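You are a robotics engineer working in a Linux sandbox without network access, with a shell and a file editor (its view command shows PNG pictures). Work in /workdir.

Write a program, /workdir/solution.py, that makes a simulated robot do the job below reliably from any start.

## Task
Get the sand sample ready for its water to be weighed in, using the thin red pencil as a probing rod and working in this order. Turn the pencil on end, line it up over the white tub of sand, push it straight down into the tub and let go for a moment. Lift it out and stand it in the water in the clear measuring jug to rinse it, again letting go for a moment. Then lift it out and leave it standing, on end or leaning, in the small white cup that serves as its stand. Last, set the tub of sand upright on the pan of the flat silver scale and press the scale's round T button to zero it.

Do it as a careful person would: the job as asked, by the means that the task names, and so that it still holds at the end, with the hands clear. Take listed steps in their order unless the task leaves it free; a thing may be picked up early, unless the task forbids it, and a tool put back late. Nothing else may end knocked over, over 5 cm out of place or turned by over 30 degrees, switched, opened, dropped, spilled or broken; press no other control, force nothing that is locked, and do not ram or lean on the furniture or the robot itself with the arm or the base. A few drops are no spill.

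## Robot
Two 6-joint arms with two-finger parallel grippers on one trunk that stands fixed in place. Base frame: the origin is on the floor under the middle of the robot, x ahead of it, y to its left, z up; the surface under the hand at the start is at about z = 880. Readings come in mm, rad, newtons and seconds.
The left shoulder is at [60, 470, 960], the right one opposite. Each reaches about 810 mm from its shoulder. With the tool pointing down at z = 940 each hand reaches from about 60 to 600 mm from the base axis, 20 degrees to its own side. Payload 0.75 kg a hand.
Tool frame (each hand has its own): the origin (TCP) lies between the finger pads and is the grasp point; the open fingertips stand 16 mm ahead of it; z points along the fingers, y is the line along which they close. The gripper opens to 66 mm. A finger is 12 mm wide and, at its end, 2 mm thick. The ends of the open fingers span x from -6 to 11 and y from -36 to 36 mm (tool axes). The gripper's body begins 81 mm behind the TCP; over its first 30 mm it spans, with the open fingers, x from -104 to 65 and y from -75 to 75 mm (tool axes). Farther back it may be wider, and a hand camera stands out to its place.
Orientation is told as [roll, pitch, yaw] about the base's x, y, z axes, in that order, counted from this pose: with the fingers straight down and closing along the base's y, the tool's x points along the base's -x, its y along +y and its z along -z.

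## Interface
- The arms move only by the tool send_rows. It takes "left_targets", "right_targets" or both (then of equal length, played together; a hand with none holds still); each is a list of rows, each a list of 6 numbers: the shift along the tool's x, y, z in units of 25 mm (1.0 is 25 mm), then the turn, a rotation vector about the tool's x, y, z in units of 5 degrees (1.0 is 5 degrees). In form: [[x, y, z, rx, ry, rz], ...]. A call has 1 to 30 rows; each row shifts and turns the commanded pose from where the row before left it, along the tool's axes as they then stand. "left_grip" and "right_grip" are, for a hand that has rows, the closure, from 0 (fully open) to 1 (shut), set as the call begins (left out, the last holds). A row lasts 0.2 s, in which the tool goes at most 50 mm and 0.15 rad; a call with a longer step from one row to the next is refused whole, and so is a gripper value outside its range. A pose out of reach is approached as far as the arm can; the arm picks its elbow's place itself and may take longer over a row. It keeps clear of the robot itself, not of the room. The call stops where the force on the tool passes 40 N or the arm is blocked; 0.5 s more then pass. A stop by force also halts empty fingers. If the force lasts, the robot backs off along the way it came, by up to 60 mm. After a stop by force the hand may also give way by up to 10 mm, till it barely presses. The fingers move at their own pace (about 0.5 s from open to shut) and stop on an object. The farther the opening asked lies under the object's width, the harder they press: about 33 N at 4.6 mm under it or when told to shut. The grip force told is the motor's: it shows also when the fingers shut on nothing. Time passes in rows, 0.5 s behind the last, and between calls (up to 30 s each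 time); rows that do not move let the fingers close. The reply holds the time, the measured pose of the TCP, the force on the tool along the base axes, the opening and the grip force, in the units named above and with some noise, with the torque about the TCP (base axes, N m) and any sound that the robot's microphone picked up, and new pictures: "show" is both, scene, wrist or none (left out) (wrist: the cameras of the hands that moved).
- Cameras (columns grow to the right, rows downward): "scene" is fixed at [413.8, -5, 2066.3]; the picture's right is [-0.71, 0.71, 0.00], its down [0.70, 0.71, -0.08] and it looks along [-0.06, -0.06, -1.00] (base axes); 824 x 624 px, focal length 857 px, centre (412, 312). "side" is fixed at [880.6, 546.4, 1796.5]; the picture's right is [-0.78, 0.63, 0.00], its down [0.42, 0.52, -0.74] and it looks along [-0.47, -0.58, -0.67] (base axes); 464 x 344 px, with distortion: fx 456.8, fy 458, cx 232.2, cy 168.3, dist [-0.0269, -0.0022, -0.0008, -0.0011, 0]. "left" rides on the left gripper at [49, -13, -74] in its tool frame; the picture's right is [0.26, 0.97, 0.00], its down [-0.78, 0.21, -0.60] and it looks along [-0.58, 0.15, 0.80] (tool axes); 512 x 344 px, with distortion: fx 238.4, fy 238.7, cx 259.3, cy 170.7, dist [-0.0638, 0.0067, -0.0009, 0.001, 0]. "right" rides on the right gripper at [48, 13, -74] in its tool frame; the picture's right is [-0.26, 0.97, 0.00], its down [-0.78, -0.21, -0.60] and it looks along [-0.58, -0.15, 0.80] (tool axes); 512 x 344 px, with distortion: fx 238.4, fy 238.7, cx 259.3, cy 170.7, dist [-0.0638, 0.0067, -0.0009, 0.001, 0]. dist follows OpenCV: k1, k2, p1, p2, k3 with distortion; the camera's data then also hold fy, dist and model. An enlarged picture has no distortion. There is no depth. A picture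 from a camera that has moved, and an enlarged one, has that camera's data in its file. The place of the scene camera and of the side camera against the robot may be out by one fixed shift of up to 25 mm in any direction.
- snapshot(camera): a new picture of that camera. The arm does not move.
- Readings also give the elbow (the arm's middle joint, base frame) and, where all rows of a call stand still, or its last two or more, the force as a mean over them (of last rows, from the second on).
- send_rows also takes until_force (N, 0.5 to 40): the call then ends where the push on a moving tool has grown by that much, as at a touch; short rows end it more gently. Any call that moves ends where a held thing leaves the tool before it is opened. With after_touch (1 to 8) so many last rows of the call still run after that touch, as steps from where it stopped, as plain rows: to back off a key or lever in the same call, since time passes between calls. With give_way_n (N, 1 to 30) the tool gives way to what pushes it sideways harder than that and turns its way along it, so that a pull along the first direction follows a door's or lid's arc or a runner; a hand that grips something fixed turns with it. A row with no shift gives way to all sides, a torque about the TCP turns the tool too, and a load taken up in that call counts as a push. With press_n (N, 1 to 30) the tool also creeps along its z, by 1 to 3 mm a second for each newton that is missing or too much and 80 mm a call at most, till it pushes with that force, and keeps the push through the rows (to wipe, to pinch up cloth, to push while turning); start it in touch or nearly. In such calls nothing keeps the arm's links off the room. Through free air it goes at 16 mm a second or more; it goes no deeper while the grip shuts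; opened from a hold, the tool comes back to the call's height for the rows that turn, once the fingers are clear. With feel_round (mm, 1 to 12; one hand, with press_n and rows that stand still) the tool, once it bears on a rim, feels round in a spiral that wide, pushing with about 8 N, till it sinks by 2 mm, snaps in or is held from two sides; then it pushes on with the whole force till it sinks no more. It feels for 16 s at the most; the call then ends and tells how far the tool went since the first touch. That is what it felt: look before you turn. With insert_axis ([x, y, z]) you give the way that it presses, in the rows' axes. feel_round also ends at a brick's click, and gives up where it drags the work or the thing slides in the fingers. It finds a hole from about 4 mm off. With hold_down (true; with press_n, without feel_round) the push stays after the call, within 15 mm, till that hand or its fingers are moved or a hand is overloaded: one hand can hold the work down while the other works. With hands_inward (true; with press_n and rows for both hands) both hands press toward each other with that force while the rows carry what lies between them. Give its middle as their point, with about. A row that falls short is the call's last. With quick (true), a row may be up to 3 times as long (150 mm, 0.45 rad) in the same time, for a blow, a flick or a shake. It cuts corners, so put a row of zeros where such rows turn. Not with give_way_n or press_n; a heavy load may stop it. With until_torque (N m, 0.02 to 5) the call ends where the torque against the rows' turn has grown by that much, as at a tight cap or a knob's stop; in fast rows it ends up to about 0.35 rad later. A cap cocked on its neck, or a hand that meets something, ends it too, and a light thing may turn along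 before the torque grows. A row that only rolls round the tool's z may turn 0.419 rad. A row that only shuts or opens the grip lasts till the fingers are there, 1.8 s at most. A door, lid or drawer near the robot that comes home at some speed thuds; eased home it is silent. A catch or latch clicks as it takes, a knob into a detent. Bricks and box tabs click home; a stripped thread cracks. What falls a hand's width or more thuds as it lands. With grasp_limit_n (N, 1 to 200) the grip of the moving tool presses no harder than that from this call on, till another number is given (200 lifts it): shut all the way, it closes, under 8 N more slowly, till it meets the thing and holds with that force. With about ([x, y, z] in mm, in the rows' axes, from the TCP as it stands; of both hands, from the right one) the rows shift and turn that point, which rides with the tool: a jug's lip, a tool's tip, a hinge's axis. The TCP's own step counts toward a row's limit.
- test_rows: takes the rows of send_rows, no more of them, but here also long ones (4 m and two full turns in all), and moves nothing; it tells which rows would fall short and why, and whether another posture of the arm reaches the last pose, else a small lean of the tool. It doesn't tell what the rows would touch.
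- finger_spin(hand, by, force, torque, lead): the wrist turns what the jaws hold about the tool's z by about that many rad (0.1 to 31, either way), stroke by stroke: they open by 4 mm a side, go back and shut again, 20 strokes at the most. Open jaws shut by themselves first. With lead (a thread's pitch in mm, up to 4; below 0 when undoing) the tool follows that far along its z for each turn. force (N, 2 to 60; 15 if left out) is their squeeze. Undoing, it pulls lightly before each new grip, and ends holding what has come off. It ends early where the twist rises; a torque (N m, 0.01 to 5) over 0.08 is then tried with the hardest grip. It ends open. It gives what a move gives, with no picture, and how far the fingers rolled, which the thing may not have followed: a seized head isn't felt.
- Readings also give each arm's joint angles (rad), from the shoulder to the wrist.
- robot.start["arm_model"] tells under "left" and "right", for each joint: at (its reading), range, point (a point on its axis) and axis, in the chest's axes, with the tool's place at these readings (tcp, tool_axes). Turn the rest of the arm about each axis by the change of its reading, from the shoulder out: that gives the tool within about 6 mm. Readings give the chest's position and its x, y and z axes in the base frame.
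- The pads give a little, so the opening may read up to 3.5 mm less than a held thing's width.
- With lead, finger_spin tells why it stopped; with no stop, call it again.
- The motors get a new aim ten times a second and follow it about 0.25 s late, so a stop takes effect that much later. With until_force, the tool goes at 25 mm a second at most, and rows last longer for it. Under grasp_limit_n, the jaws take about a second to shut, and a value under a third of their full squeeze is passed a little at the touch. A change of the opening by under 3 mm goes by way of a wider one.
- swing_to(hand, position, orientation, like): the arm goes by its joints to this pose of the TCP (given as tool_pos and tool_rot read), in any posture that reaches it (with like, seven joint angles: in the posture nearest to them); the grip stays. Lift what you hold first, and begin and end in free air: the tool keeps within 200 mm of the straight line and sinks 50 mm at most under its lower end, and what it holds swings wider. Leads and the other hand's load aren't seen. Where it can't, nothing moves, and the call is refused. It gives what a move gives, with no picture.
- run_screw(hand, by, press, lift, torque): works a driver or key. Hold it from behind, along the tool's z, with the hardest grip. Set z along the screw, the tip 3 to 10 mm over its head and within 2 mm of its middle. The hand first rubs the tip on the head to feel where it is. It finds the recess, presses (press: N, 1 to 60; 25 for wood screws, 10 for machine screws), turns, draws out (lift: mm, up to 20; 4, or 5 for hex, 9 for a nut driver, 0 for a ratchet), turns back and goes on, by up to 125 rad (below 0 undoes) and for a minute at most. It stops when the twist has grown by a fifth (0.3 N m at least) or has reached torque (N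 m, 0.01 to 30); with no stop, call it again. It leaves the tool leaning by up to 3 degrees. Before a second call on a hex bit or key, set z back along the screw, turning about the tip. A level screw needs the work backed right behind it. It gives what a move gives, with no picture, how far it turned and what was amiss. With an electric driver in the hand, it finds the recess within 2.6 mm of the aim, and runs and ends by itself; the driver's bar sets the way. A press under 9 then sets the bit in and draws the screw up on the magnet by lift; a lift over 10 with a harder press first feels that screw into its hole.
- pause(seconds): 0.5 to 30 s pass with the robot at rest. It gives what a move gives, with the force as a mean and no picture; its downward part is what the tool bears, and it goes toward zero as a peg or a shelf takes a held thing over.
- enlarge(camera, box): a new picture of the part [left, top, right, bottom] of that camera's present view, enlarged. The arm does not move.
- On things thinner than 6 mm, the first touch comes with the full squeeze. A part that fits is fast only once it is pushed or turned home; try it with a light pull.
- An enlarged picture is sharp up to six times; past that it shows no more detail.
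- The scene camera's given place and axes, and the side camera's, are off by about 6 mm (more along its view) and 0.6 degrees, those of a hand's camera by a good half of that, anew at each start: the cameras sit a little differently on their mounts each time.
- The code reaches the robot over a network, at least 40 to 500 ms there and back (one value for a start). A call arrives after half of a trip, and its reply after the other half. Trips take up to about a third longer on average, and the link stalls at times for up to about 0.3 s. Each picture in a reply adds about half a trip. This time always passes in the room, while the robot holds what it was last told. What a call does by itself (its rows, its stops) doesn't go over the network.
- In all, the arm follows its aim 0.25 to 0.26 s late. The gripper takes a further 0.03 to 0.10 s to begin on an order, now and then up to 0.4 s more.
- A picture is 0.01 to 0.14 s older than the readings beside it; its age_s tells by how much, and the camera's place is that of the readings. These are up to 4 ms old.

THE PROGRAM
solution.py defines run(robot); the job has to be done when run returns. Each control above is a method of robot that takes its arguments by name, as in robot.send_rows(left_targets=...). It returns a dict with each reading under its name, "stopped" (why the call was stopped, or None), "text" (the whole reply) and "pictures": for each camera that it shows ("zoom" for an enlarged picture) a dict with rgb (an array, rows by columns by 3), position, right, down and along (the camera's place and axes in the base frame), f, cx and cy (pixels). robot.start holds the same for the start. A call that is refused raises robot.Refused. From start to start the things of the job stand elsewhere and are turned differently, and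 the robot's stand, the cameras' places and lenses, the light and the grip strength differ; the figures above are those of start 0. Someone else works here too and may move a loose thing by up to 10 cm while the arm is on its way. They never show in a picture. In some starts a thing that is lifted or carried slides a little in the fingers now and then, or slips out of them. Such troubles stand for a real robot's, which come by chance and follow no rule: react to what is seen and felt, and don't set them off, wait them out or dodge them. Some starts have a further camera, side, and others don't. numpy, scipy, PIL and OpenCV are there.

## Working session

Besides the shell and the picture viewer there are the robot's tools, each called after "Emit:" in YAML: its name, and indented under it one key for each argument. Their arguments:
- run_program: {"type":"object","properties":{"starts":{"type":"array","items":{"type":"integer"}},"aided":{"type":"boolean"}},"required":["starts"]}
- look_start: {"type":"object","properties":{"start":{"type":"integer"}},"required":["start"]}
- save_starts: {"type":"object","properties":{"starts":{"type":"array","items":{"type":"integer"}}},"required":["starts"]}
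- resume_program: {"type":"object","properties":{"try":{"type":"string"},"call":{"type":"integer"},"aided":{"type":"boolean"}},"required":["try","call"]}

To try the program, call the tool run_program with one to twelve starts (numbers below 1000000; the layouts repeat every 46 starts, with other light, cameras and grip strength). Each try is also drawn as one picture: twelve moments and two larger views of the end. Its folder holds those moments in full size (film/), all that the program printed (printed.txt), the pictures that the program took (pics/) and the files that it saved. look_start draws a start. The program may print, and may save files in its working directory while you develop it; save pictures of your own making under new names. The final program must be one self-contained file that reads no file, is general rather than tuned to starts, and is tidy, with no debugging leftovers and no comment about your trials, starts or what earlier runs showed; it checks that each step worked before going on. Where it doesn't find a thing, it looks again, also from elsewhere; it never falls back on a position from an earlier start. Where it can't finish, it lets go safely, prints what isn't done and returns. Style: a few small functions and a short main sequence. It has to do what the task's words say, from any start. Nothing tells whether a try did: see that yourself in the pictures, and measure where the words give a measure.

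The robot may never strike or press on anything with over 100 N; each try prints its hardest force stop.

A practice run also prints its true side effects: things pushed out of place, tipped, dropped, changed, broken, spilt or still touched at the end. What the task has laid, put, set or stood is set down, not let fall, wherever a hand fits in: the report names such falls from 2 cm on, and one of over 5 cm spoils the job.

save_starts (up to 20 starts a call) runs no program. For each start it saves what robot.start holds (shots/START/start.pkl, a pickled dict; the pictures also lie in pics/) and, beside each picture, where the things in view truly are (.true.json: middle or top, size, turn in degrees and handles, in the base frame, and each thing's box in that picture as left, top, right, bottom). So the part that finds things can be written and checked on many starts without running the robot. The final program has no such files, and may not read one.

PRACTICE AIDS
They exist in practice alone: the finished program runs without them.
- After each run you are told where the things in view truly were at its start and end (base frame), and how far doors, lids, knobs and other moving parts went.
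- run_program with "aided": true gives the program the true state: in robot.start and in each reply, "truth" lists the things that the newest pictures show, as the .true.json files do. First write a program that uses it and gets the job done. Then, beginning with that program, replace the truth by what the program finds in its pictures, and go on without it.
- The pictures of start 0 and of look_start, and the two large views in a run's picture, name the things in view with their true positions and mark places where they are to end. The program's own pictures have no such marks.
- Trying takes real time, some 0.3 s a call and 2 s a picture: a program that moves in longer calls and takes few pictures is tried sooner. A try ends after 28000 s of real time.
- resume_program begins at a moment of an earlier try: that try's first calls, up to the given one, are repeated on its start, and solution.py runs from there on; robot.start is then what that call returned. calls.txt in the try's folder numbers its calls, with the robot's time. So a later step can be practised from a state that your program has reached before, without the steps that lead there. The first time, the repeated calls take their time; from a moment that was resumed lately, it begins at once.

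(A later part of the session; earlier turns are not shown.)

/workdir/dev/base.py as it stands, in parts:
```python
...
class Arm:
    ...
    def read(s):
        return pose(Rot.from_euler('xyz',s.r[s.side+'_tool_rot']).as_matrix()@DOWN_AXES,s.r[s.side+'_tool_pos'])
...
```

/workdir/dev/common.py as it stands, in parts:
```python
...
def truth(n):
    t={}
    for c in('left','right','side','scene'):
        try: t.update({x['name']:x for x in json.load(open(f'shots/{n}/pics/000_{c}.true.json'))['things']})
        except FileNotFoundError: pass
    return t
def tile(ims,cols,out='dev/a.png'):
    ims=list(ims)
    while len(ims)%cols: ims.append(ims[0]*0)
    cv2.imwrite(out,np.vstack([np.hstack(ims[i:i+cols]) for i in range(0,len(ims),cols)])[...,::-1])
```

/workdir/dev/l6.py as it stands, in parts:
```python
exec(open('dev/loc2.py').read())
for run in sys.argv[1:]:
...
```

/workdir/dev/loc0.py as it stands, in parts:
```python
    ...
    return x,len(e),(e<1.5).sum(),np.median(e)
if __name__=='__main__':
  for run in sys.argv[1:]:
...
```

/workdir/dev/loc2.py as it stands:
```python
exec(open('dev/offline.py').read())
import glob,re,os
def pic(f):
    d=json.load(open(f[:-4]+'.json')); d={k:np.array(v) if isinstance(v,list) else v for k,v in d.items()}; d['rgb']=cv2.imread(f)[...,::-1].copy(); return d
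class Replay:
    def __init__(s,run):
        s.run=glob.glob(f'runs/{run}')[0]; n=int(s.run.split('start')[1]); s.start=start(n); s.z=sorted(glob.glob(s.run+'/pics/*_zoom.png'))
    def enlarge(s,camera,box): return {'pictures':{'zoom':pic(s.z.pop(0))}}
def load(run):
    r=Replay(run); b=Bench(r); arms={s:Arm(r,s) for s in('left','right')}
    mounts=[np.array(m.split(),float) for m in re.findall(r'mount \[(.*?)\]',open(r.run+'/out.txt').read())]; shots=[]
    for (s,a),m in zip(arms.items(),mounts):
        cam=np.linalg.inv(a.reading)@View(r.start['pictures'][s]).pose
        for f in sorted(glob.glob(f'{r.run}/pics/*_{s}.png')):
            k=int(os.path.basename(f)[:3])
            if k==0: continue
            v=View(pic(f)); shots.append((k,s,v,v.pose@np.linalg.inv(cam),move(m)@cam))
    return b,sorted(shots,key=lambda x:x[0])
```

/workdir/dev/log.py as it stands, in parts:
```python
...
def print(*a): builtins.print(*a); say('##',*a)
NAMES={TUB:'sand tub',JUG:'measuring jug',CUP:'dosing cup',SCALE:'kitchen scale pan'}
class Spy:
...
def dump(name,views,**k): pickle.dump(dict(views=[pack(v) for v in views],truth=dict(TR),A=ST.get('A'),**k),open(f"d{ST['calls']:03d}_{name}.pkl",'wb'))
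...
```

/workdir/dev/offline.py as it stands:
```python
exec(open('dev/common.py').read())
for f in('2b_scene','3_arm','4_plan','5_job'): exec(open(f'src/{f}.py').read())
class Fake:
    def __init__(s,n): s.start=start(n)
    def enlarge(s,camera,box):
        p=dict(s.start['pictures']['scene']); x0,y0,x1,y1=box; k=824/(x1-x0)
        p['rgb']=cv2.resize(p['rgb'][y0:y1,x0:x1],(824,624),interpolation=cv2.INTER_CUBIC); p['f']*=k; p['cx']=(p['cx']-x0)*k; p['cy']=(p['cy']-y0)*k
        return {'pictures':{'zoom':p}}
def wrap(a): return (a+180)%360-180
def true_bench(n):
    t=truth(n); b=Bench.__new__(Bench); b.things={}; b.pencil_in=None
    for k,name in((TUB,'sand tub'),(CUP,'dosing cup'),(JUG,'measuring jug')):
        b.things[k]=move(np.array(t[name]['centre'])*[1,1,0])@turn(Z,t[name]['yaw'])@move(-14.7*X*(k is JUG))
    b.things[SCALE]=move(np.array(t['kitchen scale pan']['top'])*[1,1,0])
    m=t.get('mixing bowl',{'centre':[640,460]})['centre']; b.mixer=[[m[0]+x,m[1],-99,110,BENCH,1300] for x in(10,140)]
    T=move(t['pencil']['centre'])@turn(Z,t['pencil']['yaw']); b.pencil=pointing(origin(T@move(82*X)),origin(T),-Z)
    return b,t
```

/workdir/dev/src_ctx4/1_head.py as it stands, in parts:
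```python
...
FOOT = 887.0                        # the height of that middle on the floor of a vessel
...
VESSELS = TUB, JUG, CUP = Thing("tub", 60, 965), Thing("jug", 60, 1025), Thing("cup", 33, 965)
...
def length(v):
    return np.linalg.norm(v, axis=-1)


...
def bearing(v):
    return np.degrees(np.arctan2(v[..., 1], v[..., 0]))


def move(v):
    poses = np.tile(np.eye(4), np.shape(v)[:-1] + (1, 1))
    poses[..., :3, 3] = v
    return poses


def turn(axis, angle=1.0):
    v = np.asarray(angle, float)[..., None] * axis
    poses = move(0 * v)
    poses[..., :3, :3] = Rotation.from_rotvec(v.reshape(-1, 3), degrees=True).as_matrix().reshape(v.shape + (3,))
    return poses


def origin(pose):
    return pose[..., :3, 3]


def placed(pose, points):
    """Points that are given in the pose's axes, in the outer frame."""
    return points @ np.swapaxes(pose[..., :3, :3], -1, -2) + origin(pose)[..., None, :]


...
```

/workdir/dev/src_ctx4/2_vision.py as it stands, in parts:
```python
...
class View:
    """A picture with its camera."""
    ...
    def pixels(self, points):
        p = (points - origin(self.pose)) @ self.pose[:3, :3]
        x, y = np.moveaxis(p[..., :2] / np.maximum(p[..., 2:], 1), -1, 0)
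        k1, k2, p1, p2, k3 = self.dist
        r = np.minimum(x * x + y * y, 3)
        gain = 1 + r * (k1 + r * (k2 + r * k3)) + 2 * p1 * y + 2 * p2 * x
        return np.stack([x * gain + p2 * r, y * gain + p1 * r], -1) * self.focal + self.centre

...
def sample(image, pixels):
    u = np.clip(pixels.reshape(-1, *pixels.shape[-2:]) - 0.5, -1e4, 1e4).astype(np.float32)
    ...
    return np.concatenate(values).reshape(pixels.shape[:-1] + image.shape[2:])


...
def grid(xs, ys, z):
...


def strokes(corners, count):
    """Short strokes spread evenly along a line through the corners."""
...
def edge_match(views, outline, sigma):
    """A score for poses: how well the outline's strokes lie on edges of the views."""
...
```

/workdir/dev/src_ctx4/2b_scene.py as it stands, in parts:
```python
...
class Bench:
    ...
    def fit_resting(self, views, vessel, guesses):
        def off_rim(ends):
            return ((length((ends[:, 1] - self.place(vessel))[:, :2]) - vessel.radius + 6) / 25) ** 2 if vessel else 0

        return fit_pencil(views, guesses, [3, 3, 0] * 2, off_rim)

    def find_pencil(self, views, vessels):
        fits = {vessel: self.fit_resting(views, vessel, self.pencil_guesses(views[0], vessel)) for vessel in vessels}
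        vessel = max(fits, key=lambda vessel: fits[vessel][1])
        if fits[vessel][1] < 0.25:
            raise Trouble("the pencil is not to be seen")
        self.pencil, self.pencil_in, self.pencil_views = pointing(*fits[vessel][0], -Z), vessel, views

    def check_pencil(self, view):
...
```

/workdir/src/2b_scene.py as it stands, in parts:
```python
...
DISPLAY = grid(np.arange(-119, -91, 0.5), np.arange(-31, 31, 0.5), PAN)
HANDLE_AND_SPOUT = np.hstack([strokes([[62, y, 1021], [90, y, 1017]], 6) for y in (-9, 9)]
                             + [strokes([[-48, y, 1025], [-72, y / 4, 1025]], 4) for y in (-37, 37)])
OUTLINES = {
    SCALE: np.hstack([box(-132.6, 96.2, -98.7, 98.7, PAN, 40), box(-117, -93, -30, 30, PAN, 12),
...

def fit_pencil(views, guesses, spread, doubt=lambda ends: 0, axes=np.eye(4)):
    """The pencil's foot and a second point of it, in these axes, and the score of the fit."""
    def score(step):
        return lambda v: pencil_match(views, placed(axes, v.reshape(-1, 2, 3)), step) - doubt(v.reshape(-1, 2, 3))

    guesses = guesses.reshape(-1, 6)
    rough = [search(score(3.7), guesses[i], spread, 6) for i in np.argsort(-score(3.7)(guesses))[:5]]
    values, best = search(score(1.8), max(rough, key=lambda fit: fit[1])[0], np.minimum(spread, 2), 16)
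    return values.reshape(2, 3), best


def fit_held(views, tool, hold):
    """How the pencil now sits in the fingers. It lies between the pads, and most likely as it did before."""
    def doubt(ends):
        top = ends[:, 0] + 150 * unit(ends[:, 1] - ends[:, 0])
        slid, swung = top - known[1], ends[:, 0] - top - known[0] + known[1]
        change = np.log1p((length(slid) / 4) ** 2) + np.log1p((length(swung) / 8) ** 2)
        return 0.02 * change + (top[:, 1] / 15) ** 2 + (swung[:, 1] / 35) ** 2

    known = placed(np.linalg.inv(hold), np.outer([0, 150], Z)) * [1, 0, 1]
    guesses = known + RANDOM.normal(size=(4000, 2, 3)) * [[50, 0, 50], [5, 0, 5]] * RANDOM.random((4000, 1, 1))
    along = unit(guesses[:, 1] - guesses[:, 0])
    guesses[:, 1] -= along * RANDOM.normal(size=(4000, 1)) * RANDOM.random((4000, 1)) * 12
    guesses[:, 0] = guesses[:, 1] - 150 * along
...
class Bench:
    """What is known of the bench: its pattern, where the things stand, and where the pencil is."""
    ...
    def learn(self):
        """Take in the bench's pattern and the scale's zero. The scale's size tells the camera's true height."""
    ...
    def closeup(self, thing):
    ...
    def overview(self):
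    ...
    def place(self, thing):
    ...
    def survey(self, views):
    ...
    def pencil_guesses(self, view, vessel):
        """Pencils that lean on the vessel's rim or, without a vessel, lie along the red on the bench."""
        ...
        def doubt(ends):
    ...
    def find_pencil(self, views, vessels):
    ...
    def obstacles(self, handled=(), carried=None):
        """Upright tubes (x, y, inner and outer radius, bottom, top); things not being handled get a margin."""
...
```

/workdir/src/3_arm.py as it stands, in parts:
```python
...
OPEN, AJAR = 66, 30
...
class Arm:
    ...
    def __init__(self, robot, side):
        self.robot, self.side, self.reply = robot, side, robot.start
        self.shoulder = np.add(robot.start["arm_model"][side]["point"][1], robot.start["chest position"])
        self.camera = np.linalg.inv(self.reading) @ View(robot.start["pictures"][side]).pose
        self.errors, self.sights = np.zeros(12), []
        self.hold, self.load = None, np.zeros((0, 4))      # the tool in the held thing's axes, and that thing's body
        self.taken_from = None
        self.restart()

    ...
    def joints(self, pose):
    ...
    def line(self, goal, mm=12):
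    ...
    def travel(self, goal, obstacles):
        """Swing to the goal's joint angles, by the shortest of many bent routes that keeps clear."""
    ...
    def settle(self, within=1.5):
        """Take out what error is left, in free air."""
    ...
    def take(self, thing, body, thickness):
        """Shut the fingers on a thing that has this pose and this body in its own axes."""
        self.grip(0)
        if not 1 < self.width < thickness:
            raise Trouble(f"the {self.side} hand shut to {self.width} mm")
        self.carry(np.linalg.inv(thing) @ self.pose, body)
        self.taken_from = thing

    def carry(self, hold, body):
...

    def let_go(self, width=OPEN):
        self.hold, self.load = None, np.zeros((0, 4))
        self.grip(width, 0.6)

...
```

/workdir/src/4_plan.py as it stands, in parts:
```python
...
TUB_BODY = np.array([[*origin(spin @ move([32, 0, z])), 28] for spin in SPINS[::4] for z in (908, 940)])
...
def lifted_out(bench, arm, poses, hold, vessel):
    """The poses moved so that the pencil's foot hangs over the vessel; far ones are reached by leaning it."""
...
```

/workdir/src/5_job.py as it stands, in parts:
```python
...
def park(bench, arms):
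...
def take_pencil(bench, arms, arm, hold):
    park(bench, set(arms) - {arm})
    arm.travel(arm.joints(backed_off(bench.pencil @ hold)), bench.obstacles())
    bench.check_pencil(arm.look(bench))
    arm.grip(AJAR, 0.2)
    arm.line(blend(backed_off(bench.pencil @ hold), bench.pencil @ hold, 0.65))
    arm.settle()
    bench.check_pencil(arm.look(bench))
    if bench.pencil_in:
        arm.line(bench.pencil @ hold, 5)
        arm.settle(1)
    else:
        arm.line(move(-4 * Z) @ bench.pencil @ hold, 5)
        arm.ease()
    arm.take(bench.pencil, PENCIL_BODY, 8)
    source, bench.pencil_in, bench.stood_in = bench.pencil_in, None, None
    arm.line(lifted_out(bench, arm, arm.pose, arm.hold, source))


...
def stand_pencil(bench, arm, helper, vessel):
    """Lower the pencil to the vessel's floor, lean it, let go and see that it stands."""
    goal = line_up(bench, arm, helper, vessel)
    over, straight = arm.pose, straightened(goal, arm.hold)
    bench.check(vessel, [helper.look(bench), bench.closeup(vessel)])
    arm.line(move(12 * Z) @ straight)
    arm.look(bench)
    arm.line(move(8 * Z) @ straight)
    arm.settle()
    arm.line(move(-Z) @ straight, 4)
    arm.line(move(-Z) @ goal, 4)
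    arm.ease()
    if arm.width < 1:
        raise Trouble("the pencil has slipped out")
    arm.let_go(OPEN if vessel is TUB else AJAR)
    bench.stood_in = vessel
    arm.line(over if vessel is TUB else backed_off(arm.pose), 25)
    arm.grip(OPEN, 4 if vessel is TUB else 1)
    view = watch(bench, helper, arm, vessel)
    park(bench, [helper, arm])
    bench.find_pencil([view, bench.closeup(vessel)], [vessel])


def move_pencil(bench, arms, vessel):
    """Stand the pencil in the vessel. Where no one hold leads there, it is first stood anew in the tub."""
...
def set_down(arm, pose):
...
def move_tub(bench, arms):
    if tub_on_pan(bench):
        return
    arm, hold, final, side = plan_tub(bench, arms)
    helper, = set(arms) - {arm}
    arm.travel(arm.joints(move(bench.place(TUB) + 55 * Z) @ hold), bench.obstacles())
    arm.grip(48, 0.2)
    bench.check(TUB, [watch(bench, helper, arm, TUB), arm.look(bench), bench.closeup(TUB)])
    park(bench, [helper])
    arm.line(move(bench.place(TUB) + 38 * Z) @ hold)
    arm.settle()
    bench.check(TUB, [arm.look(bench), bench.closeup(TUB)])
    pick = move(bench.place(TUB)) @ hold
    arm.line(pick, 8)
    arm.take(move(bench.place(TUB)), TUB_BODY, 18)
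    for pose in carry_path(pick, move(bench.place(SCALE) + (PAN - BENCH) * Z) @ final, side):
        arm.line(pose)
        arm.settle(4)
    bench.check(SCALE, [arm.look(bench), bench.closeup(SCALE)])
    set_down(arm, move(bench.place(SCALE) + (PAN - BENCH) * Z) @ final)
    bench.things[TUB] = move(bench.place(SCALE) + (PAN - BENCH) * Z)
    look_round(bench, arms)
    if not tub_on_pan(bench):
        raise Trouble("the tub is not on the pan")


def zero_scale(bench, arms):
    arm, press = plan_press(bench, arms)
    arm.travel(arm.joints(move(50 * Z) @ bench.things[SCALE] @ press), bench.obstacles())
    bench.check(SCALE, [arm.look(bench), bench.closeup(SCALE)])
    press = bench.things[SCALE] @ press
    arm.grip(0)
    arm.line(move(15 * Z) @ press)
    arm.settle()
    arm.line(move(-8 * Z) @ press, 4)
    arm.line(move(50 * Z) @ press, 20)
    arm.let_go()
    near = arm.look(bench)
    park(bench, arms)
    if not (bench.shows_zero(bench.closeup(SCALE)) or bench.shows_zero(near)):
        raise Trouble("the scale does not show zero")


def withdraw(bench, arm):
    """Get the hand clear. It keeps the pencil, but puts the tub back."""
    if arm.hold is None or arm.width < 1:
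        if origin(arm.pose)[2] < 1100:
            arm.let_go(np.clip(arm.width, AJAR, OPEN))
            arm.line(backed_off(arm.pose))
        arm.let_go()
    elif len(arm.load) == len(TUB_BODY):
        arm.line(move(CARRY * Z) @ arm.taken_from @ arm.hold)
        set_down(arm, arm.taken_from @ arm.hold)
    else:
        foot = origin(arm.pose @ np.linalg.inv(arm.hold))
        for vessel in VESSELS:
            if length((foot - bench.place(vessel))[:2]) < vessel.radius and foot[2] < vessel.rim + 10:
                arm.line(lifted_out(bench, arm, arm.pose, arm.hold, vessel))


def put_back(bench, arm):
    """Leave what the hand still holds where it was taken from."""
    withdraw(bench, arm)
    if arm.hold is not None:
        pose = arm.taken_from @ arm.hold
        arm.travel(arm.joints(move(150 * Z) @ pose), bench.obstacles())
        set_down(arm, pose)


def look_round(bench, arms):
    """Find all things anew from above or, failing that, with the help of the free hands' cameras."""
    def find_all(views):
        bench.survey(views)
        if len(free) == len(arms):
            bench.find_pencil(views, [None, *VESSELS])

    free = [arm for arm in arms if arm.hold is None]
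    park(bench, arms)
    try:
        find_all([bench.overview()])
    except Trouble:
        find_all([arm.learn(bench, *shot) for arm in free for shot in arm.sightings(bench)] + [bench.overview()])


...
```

```bash
cd /workdir && sed -i "/if 'bench' not in ST: dump/d" dev/log.py && cat > dev/j1.py <<'E'
exec(open('dev/loc2.py').read())
def unpack(d):
    v=View.__new__(View); v.rgb=cv2.imdecode(d['jpg'],1); v.pose,v.focal,v.centre,v.dist=d['pose'],d['focal'],d['centre'],d['dist']; return v
def surveys():
    seen=set()
    for f in sorted(glob.glob('runs/02[1-9]_*')+glob.glob('runs/0[3-9]*')):
        name=f.split('/')[1]; n=int(name.split('start')[1])
        if n in seen or n>59: continue
        seen.add(n); c=f'/tmp/ov_{n}.pkl'
        if not os.path.exists(c):
            r=Replay(name); z=list(r.z); b=Bench(r); b.learn(); r.z=z; v=b.overview(); b.survey([v]); pickle.dump((v.rgb,v.pose,v.focal,v.centre,{k.name:p for k,p in b.things.items()}),open(c,'wb'))
        v=View.__new__(View); v.rgb,v.pose,v.focal,v.centre,th=pickle.load(open(c,'rb')); v.dist=np.zeros(5)
        yield n,v,th,truth(n)
if __name__=='__main__':
    ims=[]
    for n,v,th,t in surveys():
        P=move(origin(th['jug']))@turn(Z,t['measuring jug']['yaw'])
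        im=sample(v.rgb,v.pixels(placed(P,grid(np.arange(-90,110,.5),np.arange(-80,80,.5),1020)))); cv2.putText(im,str(n),(3,14),0,.5,(255,255,0)); ims.append(im)
        print(n,'%.0f'%wrap(bearing(th['jug'][:3,0])-t['measuring jug']['yaw']),end='; ')
    tile(ims,4)
E
python3 dev/j1.py
```

```text
1 4; 2 1; 30 0; 9 0; 10 -1; 11 1; 12 0; 3 -1; 4 -0; 5 -1; 6 -92; 8 -1; 
```

View /workdir/dev/a.png

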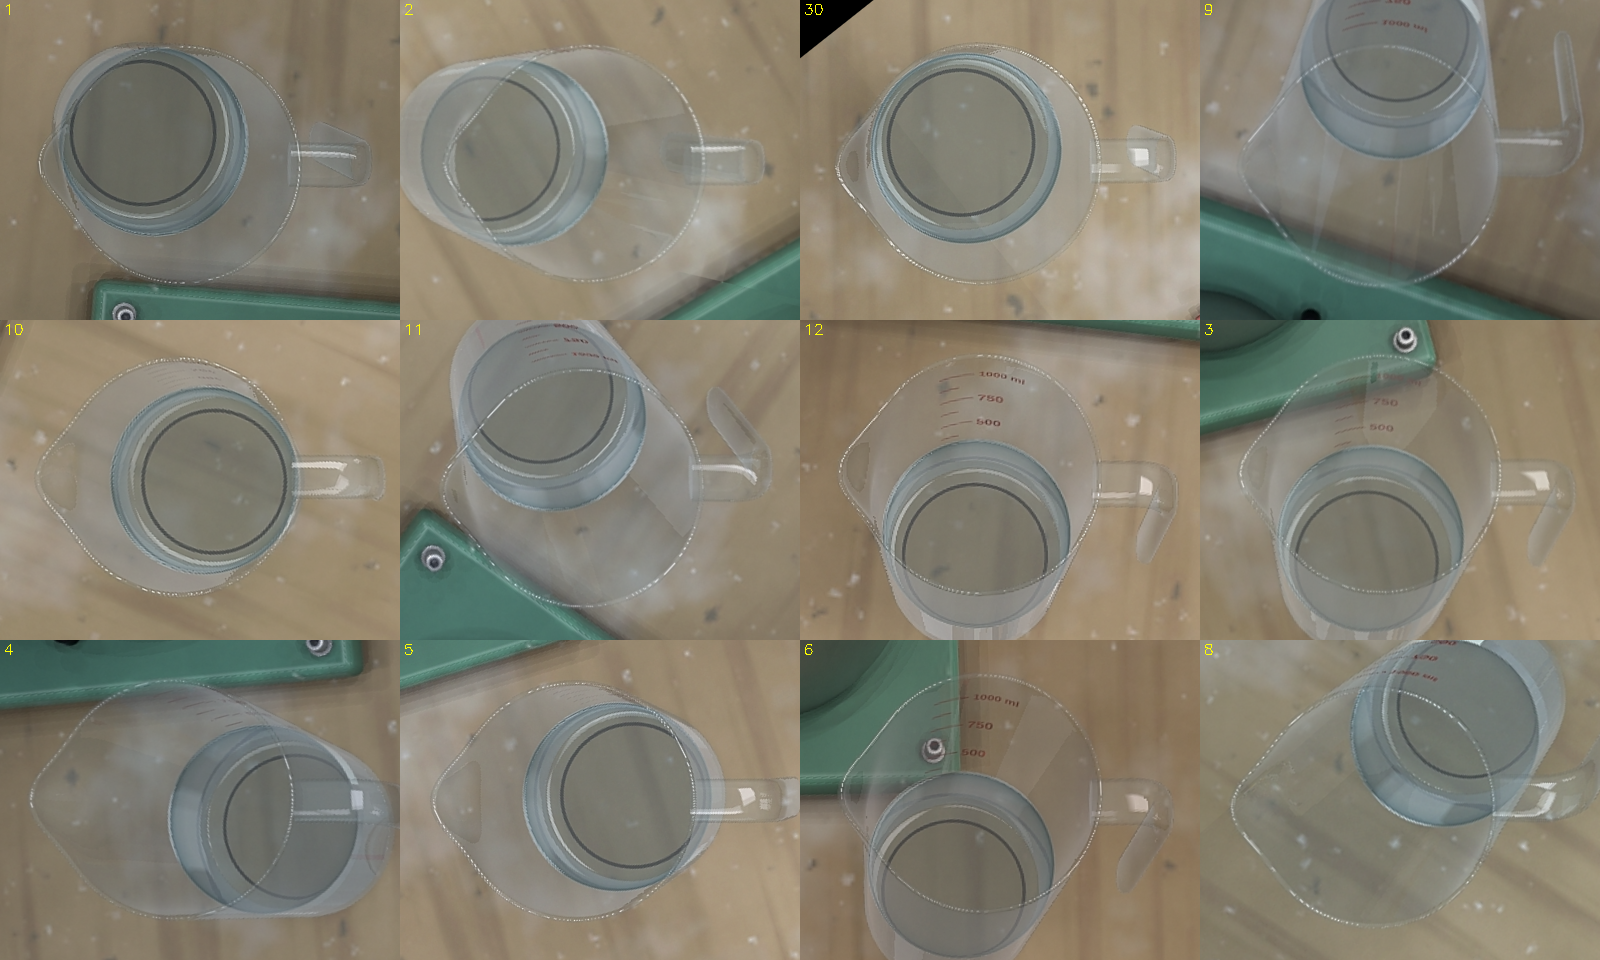

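```bash
cd /workdir && cat > dev/j2.py <<'E'
__name__='x'; exec(open('dev/j1.py').read())
data=[(n,v,th['jug'],t) for n,v,th,t in surveys()]; real=len(data)
for n in range(60):
    c=f'/tmp/up_{n}.pkl'
    if not os.path.exists(c):
        b=Bench(Fake(n)); b.learn(); v=b.overview(); b.survey([v]); pickle.dump((v.rgb,v.pose,v.focal,v.centre,{k.name:p for k,p in b.things.items()}),open(c,'wb'))
    v=View.__new__(View); v.rgb,v.pose,v.focal,v.centre,th=pickle.load(open(c,'rb')); v.dist=np.zeros(5); data.append((n,v,th['jug'],truth(n)))
parts=[strokes([[62,y,1020],[87,y,1017]],6) for y in(-9.5,9.5)]+[strokes([[-46,y,1025],[-68,y/4,1025]],6) for y in(-38,38)]+[strokes([[-58,-12,1025],[-59.5,0,1025],[-58,12,1025]],6), strokes([[-70,-5,1025],[-71,0,1025],[-70,5,1025]],3)]
S=[]
for n,v,P,t in data:
    Q=move(origin(P))@turn(Z,t['measuring jug']['yaw']+np.arange(-180,180)); S.append([edge_match([v],p,1)(Q) for p in parts]); v.__dict__.pop('edges')
S=np.array(S); np.save('/tmp/S.npy',S); print(real,S[:real,:,180].round(2).T*100)
E
python3 dev/j2.py && cat > dev/j3.py <<'E'
import numpy as np
S=np.load('/tmp/S.npy'); R=12
def ev(name,f):
    s=f(S); e=s.argmax(1)-180; far=np.abs(np.arange(-180,180))>20; m=(s[:,~far].max(1)-s[:,far].max(1))/s.std(1)
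    print(name,'real bad',(abs(e[:R])>12).sum(),'minmargin %.1f'%m[:R].min(),'up bad',(abs(e[R:])>12).sum(),'mean margin %.1f %.1f'%(m[:R].mean(),m[R:].mean()))
ev('sum',lambda S:S[:,:4].sum(1))
ev('min pairs',lambda S:S[:,:2].min(1)+S[:,2:4].min(1))
ev('min pairs-rim',lambda S:S[:,:2].min(1)+S[:,2:4].min(1)-.5*S[:,4])
for c in(.05,.1,.2,.3):
  ev(f'tanh{c}',lambda S:np.tanh(S[:,:4]/c).sum(1))
  ev(f'clip{c}',lambda S:np.clip(S[:,:4],0,c).sum(1))
  ev(f'tanh{c}-rim',lambda S:np.tanh(S[:,:4]/c).sum(1)-np.tanh(S[:,4]/c))
  ev(f'tanh{c}+tip',lambda S:np.tanh(S[:,:4]/c).sum(1)+np.tanh(S[:,5]/c))
  ev(f'tanh{c}+tip-rim',lambda S:np.tanh(S[:,:4]/c).sum(1)+np.tanh(S[:,5]/c)-np.tanh(S[:,4]/c))
E
python3 dev/j3.py
```

```text
12 [[20. 42. 56. 73. 68. 32. 47. 52. 48. 48. 44. 50.]
 [ 7. 15. 39. 38. 36. 26. 29. 36. 59. 46. 29. 46.]
 [51. 30. 36. 35. 31. 26. 68. 62. 50. 51. 79. 17.]
 [27. 21. 49. 57. 34. 28. 43.  7. 46. 35. 21. 55.]
 [68.  2. 55. -5. -4. 40.  5. 11. -1.  5.  2.  2.]
 [46. 28. 50.  9. 30. 40. 44. 51. 45. 57. 29. 63.]]
sum real bad 0 minmargin 1.8 up bad 4 mean margin 3.3 2.2
min pairs real bad 0 minmargin 0.4 up bad 5 mean margin 2.9 1.9
min pairs-rim real bad 0 minmargin 0.7 up bad 3 mean margin 2.8 1.9
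tanh0.05 real bad 0 minmargin 0.0 up bad 6 mean margin 0.2 0.2
clip0.05 real bad 9 minmargin 0.0 up bad 35 mean margin 0.1 0.1
tanh0.05-rim real bad 0 minmargin 0.0 up bad 8 mean margin 0.7 0.6
tanh0.05+tip real bad 0 minmargin 0.0 up bad 4 mean margin 0.4 0.4
tanh0.05+tip-rim real bad 0 minmargin 0.0 up bad 4 mean margin 0.9 0.8
tanh0.1 real bad 0 minmargin 0.1 up bad 8 mean margin 0.6 0.6
clip0.1 real bad 3 minmargin 0.0 up bad 16 mean margin 0.5 0.5
tanh0.1-rim real bad 0 minmargin 0.1 up bad 4 mean margin 1.2 0.9
tanh0.1+tip real bad 0 minmargin 0.2 up bad 5 mean margin 1.0 0.8
tanh0.1+tip-rim real bad 0 minmargin 0.2 up bad 1 mean margin 1.4 1.2
tanh0.2 real bad 0 minmargin 0.5 up bad 6 mean margin 1.5 1.2
clip0.2 real bad 0 minmargin 0.2 up bad 7 mean margin 1.5 1.4
tanh0.2-rim real bad 0 minmargin 0.7 up bad 2 mean margin 1.9 1.4
tanh0.2+tip real bad 0 minmargin 0.8 up bad 6 mean margin 1.9 1.4
tanh0.2+tip-rim real bad 0 minmargin 0.9 up bad 1 mean margin 2.2 1.7
tanh0.3 real bad 0 minmargin 0.8 up bad 6 mean margin 2.1 1.6
clip0.3 real bad 0 minmargin 1.0 up bad 5 mean margin 2.5 2.0
tanh0.3-rim real bad 0 minmargin 1.2 up bad 2 mean margin 2.3 1.7
tanh0.3+tip real bad 0 minmargin 1.1 up bad 4 mean margin 2.4 1.7
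tanh0.3+tip-rim real bad 0 minmargin 1.2 up bad 2 mean margin 2.7 1.9
```

```bash
cd /workdir && python3 - <<'E'
def sub(f,a,b):
    s=open(f).read(); assert s.count(a)==1,(f,a,s.count(a)); open(f,'w').write(s.replace(a,b))
f='src/2b_scene.py'
sub(f,'''HANDLE_AND_SPOUT = np.hstack([strokes([[62, y, 1021], [90, y, 1017]], 6) for y in (-9, 9)]
                             + [strokes([[-48, y, 1025], [-72, y / 4, 1025]], 4) for y in (-37, 37)])
''','''SPOUT = strokes([[x, y, JUG.rim] for x, y in ((-46, -38), (-68, -9.5), (-71, 0), (-68, 9.5), (-46, 38))], 15)
HANDLE_AND_SPOUT = np.hstack([SPOUT] + [strokes([[62, y, 1020], [87, y, 1017]], 6) for y in (-9.5, 9.5)])
''')
sub(f,'''        def doubt(ends):
            off_rim = length((ends[:, 1] - self.place(vessel))[:, :2]) - vessel.radius + 6
            return (off_rim / 25) ** 2 + ((ends[:, 0, 2] - FOOT) / 25) ** 2

        if guesses is None:
            guesses = np.vstack([self.pencil_guesses(view, vessel) for view in views])
        if vessel:
            return fit_pencil(views, guesses, [3, 3, 1, 3, 3, 0], doubt)
        return fit_pencil(views, guesses, [3, 3, 0, 3, 3, 0])
''','''        def off_rim(ends):
            gap = length((ends[:, 1] - self.place(vessel))[:, :2]) - vessel.radius + 6
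            return (gap / 25) ** 2 + ((ends[:, 0, 2] - FOOT) / 25) ** 2

        def under_vessel(ends):
            points = np.linspace(ends[:, 0], ends[:, 1], 5)
            return sum((length((points - self.place(v))[..., :2]) < v.radius - 12).any(0) for v in VESSELS)

        if guesses is None:
            guesses = np.vstack([self.pencil_guesses(view, vessel) for view in views])
        return fit_pencil(views, guesses, [3, 3, bool(vessel), 3, 3, 0], off_rim if vessel else under_vessel)
''')
sub(f,"def fit_pencil(views, guesses, spread, doubt=lambda ends: 0, axes=np.eye(4)):","def fit_pencil(views, guesses, spread, doubt, axes=np.eye(4)):")
f='src/3_arm.py'
sub(f,"        self.taken_from = thing\n","        self.way_back = [self.pose]\n")
sub(f,"        self.taken_from = None\n","        self.way_back = []                                 # the poses that lead back to where it was taken\n")
sub(f,'''    def let_go(self''','''    def lift(self, goal):
        self.line(goal)
        self.way_back.insert(0, goal)

    def let_go(self''')
f='src/5_job.py'
sub(f,"    arm.line(lifted_out(bench, arm, arm.pose, arm.hold, source))","    arm.lift(lifted_out(bench, arm, arm.pose, arm.hold, source))")
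sub(f,'''        arm.line(pose)
        arm.settle(4)''','''        arm.lift(pose)
        arm.settle(4)''')
s=open(f).read(); i=s.index("def withdraw"); j=s.index("def look_round")
s=s[:i]+'''def put_back(arm):
    *way, end = arm.way_back
    for pose in way:
        arm.line(pose)
    set_down(arm, end)


def withdraw(bench, arm):
    """Get the hand clear. It keeps the pencil, but puts the tub back."""
    if arm.hold is None or arm.width < 1:
        arm.let_go(np.clip(arm.width, AJAR, OPEN))
        if origin(arm.pose)[2] < 1100:
            arm.line(move(45 * Z) @ arm.pose @ move(-20 * Z))
        arm.let_go()
    elif len(arm.load) == len(TUB_BODY):
        put_back(arm)
    else:
        foot = origin(arm.pose @ np.linalg.inv(arm.hold))
        for vessel in VESSELS:
            if length((foot - bench.place(vessel))[:2]) < vessel.radius and foot[2] < vessel.rim + 10:
                arm.line(lifted_out(bench, arm, arm.pose, arm.hold, vessel))


def give_up(bench, arm):
    withdraw(bench, arm)
    if arm.hold is not None:
        arm.travel(arm.joints(arm.way_back[0]), bench.obstacles())
        put_back(arm)
    park(bench, [arm])


'''+s[j:]
s=s.replace('''                put_back(bench, arm)
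                park(bench, [arm])
''','''                give_up(bench, arm)
''')
s=s.replace('''    park(bench, [helper, arm])
    bench.find_pencil([view, bench.closeup(vessel)], [vessel])
''','''    park(bench, [helper, arm])
    overview = bench.overview()
    bench.survey([overview])
    bench.find_pencil([view, overview], [vessel])
''')
s=s.replace('''def zero_scale(bench, arms):
''','''def zero_scale(bench, arms):
    move_pencil(bench, arms, CUP)
    move_tub(bench, arms)
''')
open(f,'w').write(s)
E
LC_ALL=C ./build.sh dev/log.py && (python3 dev/o1.py "range(0,23)" > dev/o1a.txt & python3 dev/o1.py "range(23,46)" > dev/o1b.txt; wait) && cat dev/o1a.txt dev/o1b.txt | awk -F'|' '{print $1 "|" $4}' | sed 's/ [lr] al.*|/:/' | paste - - - | column -t -s$'\t'; grep '!!' dev/o1?.txt
```

```text
1190 solution.pybash: column: command not found
```

```bash
cd /workdir && cat dev/o1a.txt dev/o1b.txt | awk -F'|' '{split($1,a," "); printf "%s:%s;", a[1], $4}' | sed 's/side0 //g; s/turn0 //g; s/short0 //g'
```

```text
0: r t35u ;1: r t45u turn20 short24 ;2: r t21u ;3: r t35u ;4: r t45u turn10 ;5: r t35u ;6: r t55u turn10 short24 ;7: r t45u turn10 short24 ;8: r t35u ;9: r t45u short12 ;10: r t35u ;11: r t35u ;12: r t45u turn10 ;13: r t45u turn10 short12 ;14: r t35u ;15: r t35u side-60 ;16: r t35u ;17: r t35u ;18: r t35u turn10 ;19: r t55u turn10 short24 ;20: r t35u ;21: r t35u turn10 ;22: r t45u turn10 short24 ;23: r t45u turn10 short24 ;24: r t35u ;25: r t35u ;26: r t45u turn10 short12 ;27: r t35u ;28: r t55u short24 ;29: r t35u ;30: r t35u ;31: r t35u ;32: r t35u ;33: r t35u turn10 ;34: r t35u ;35: r t35u ;36: r t35u ;37: r t35u ;38: r t45u turn20 ;39: r t35u ;40: r t45u short24 ;41: r t55u turn10 short24 ;42: r t35u ;43: r t35u turn10 ;44: r t45u turn10 ;45: r t35u side-60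 ;
```

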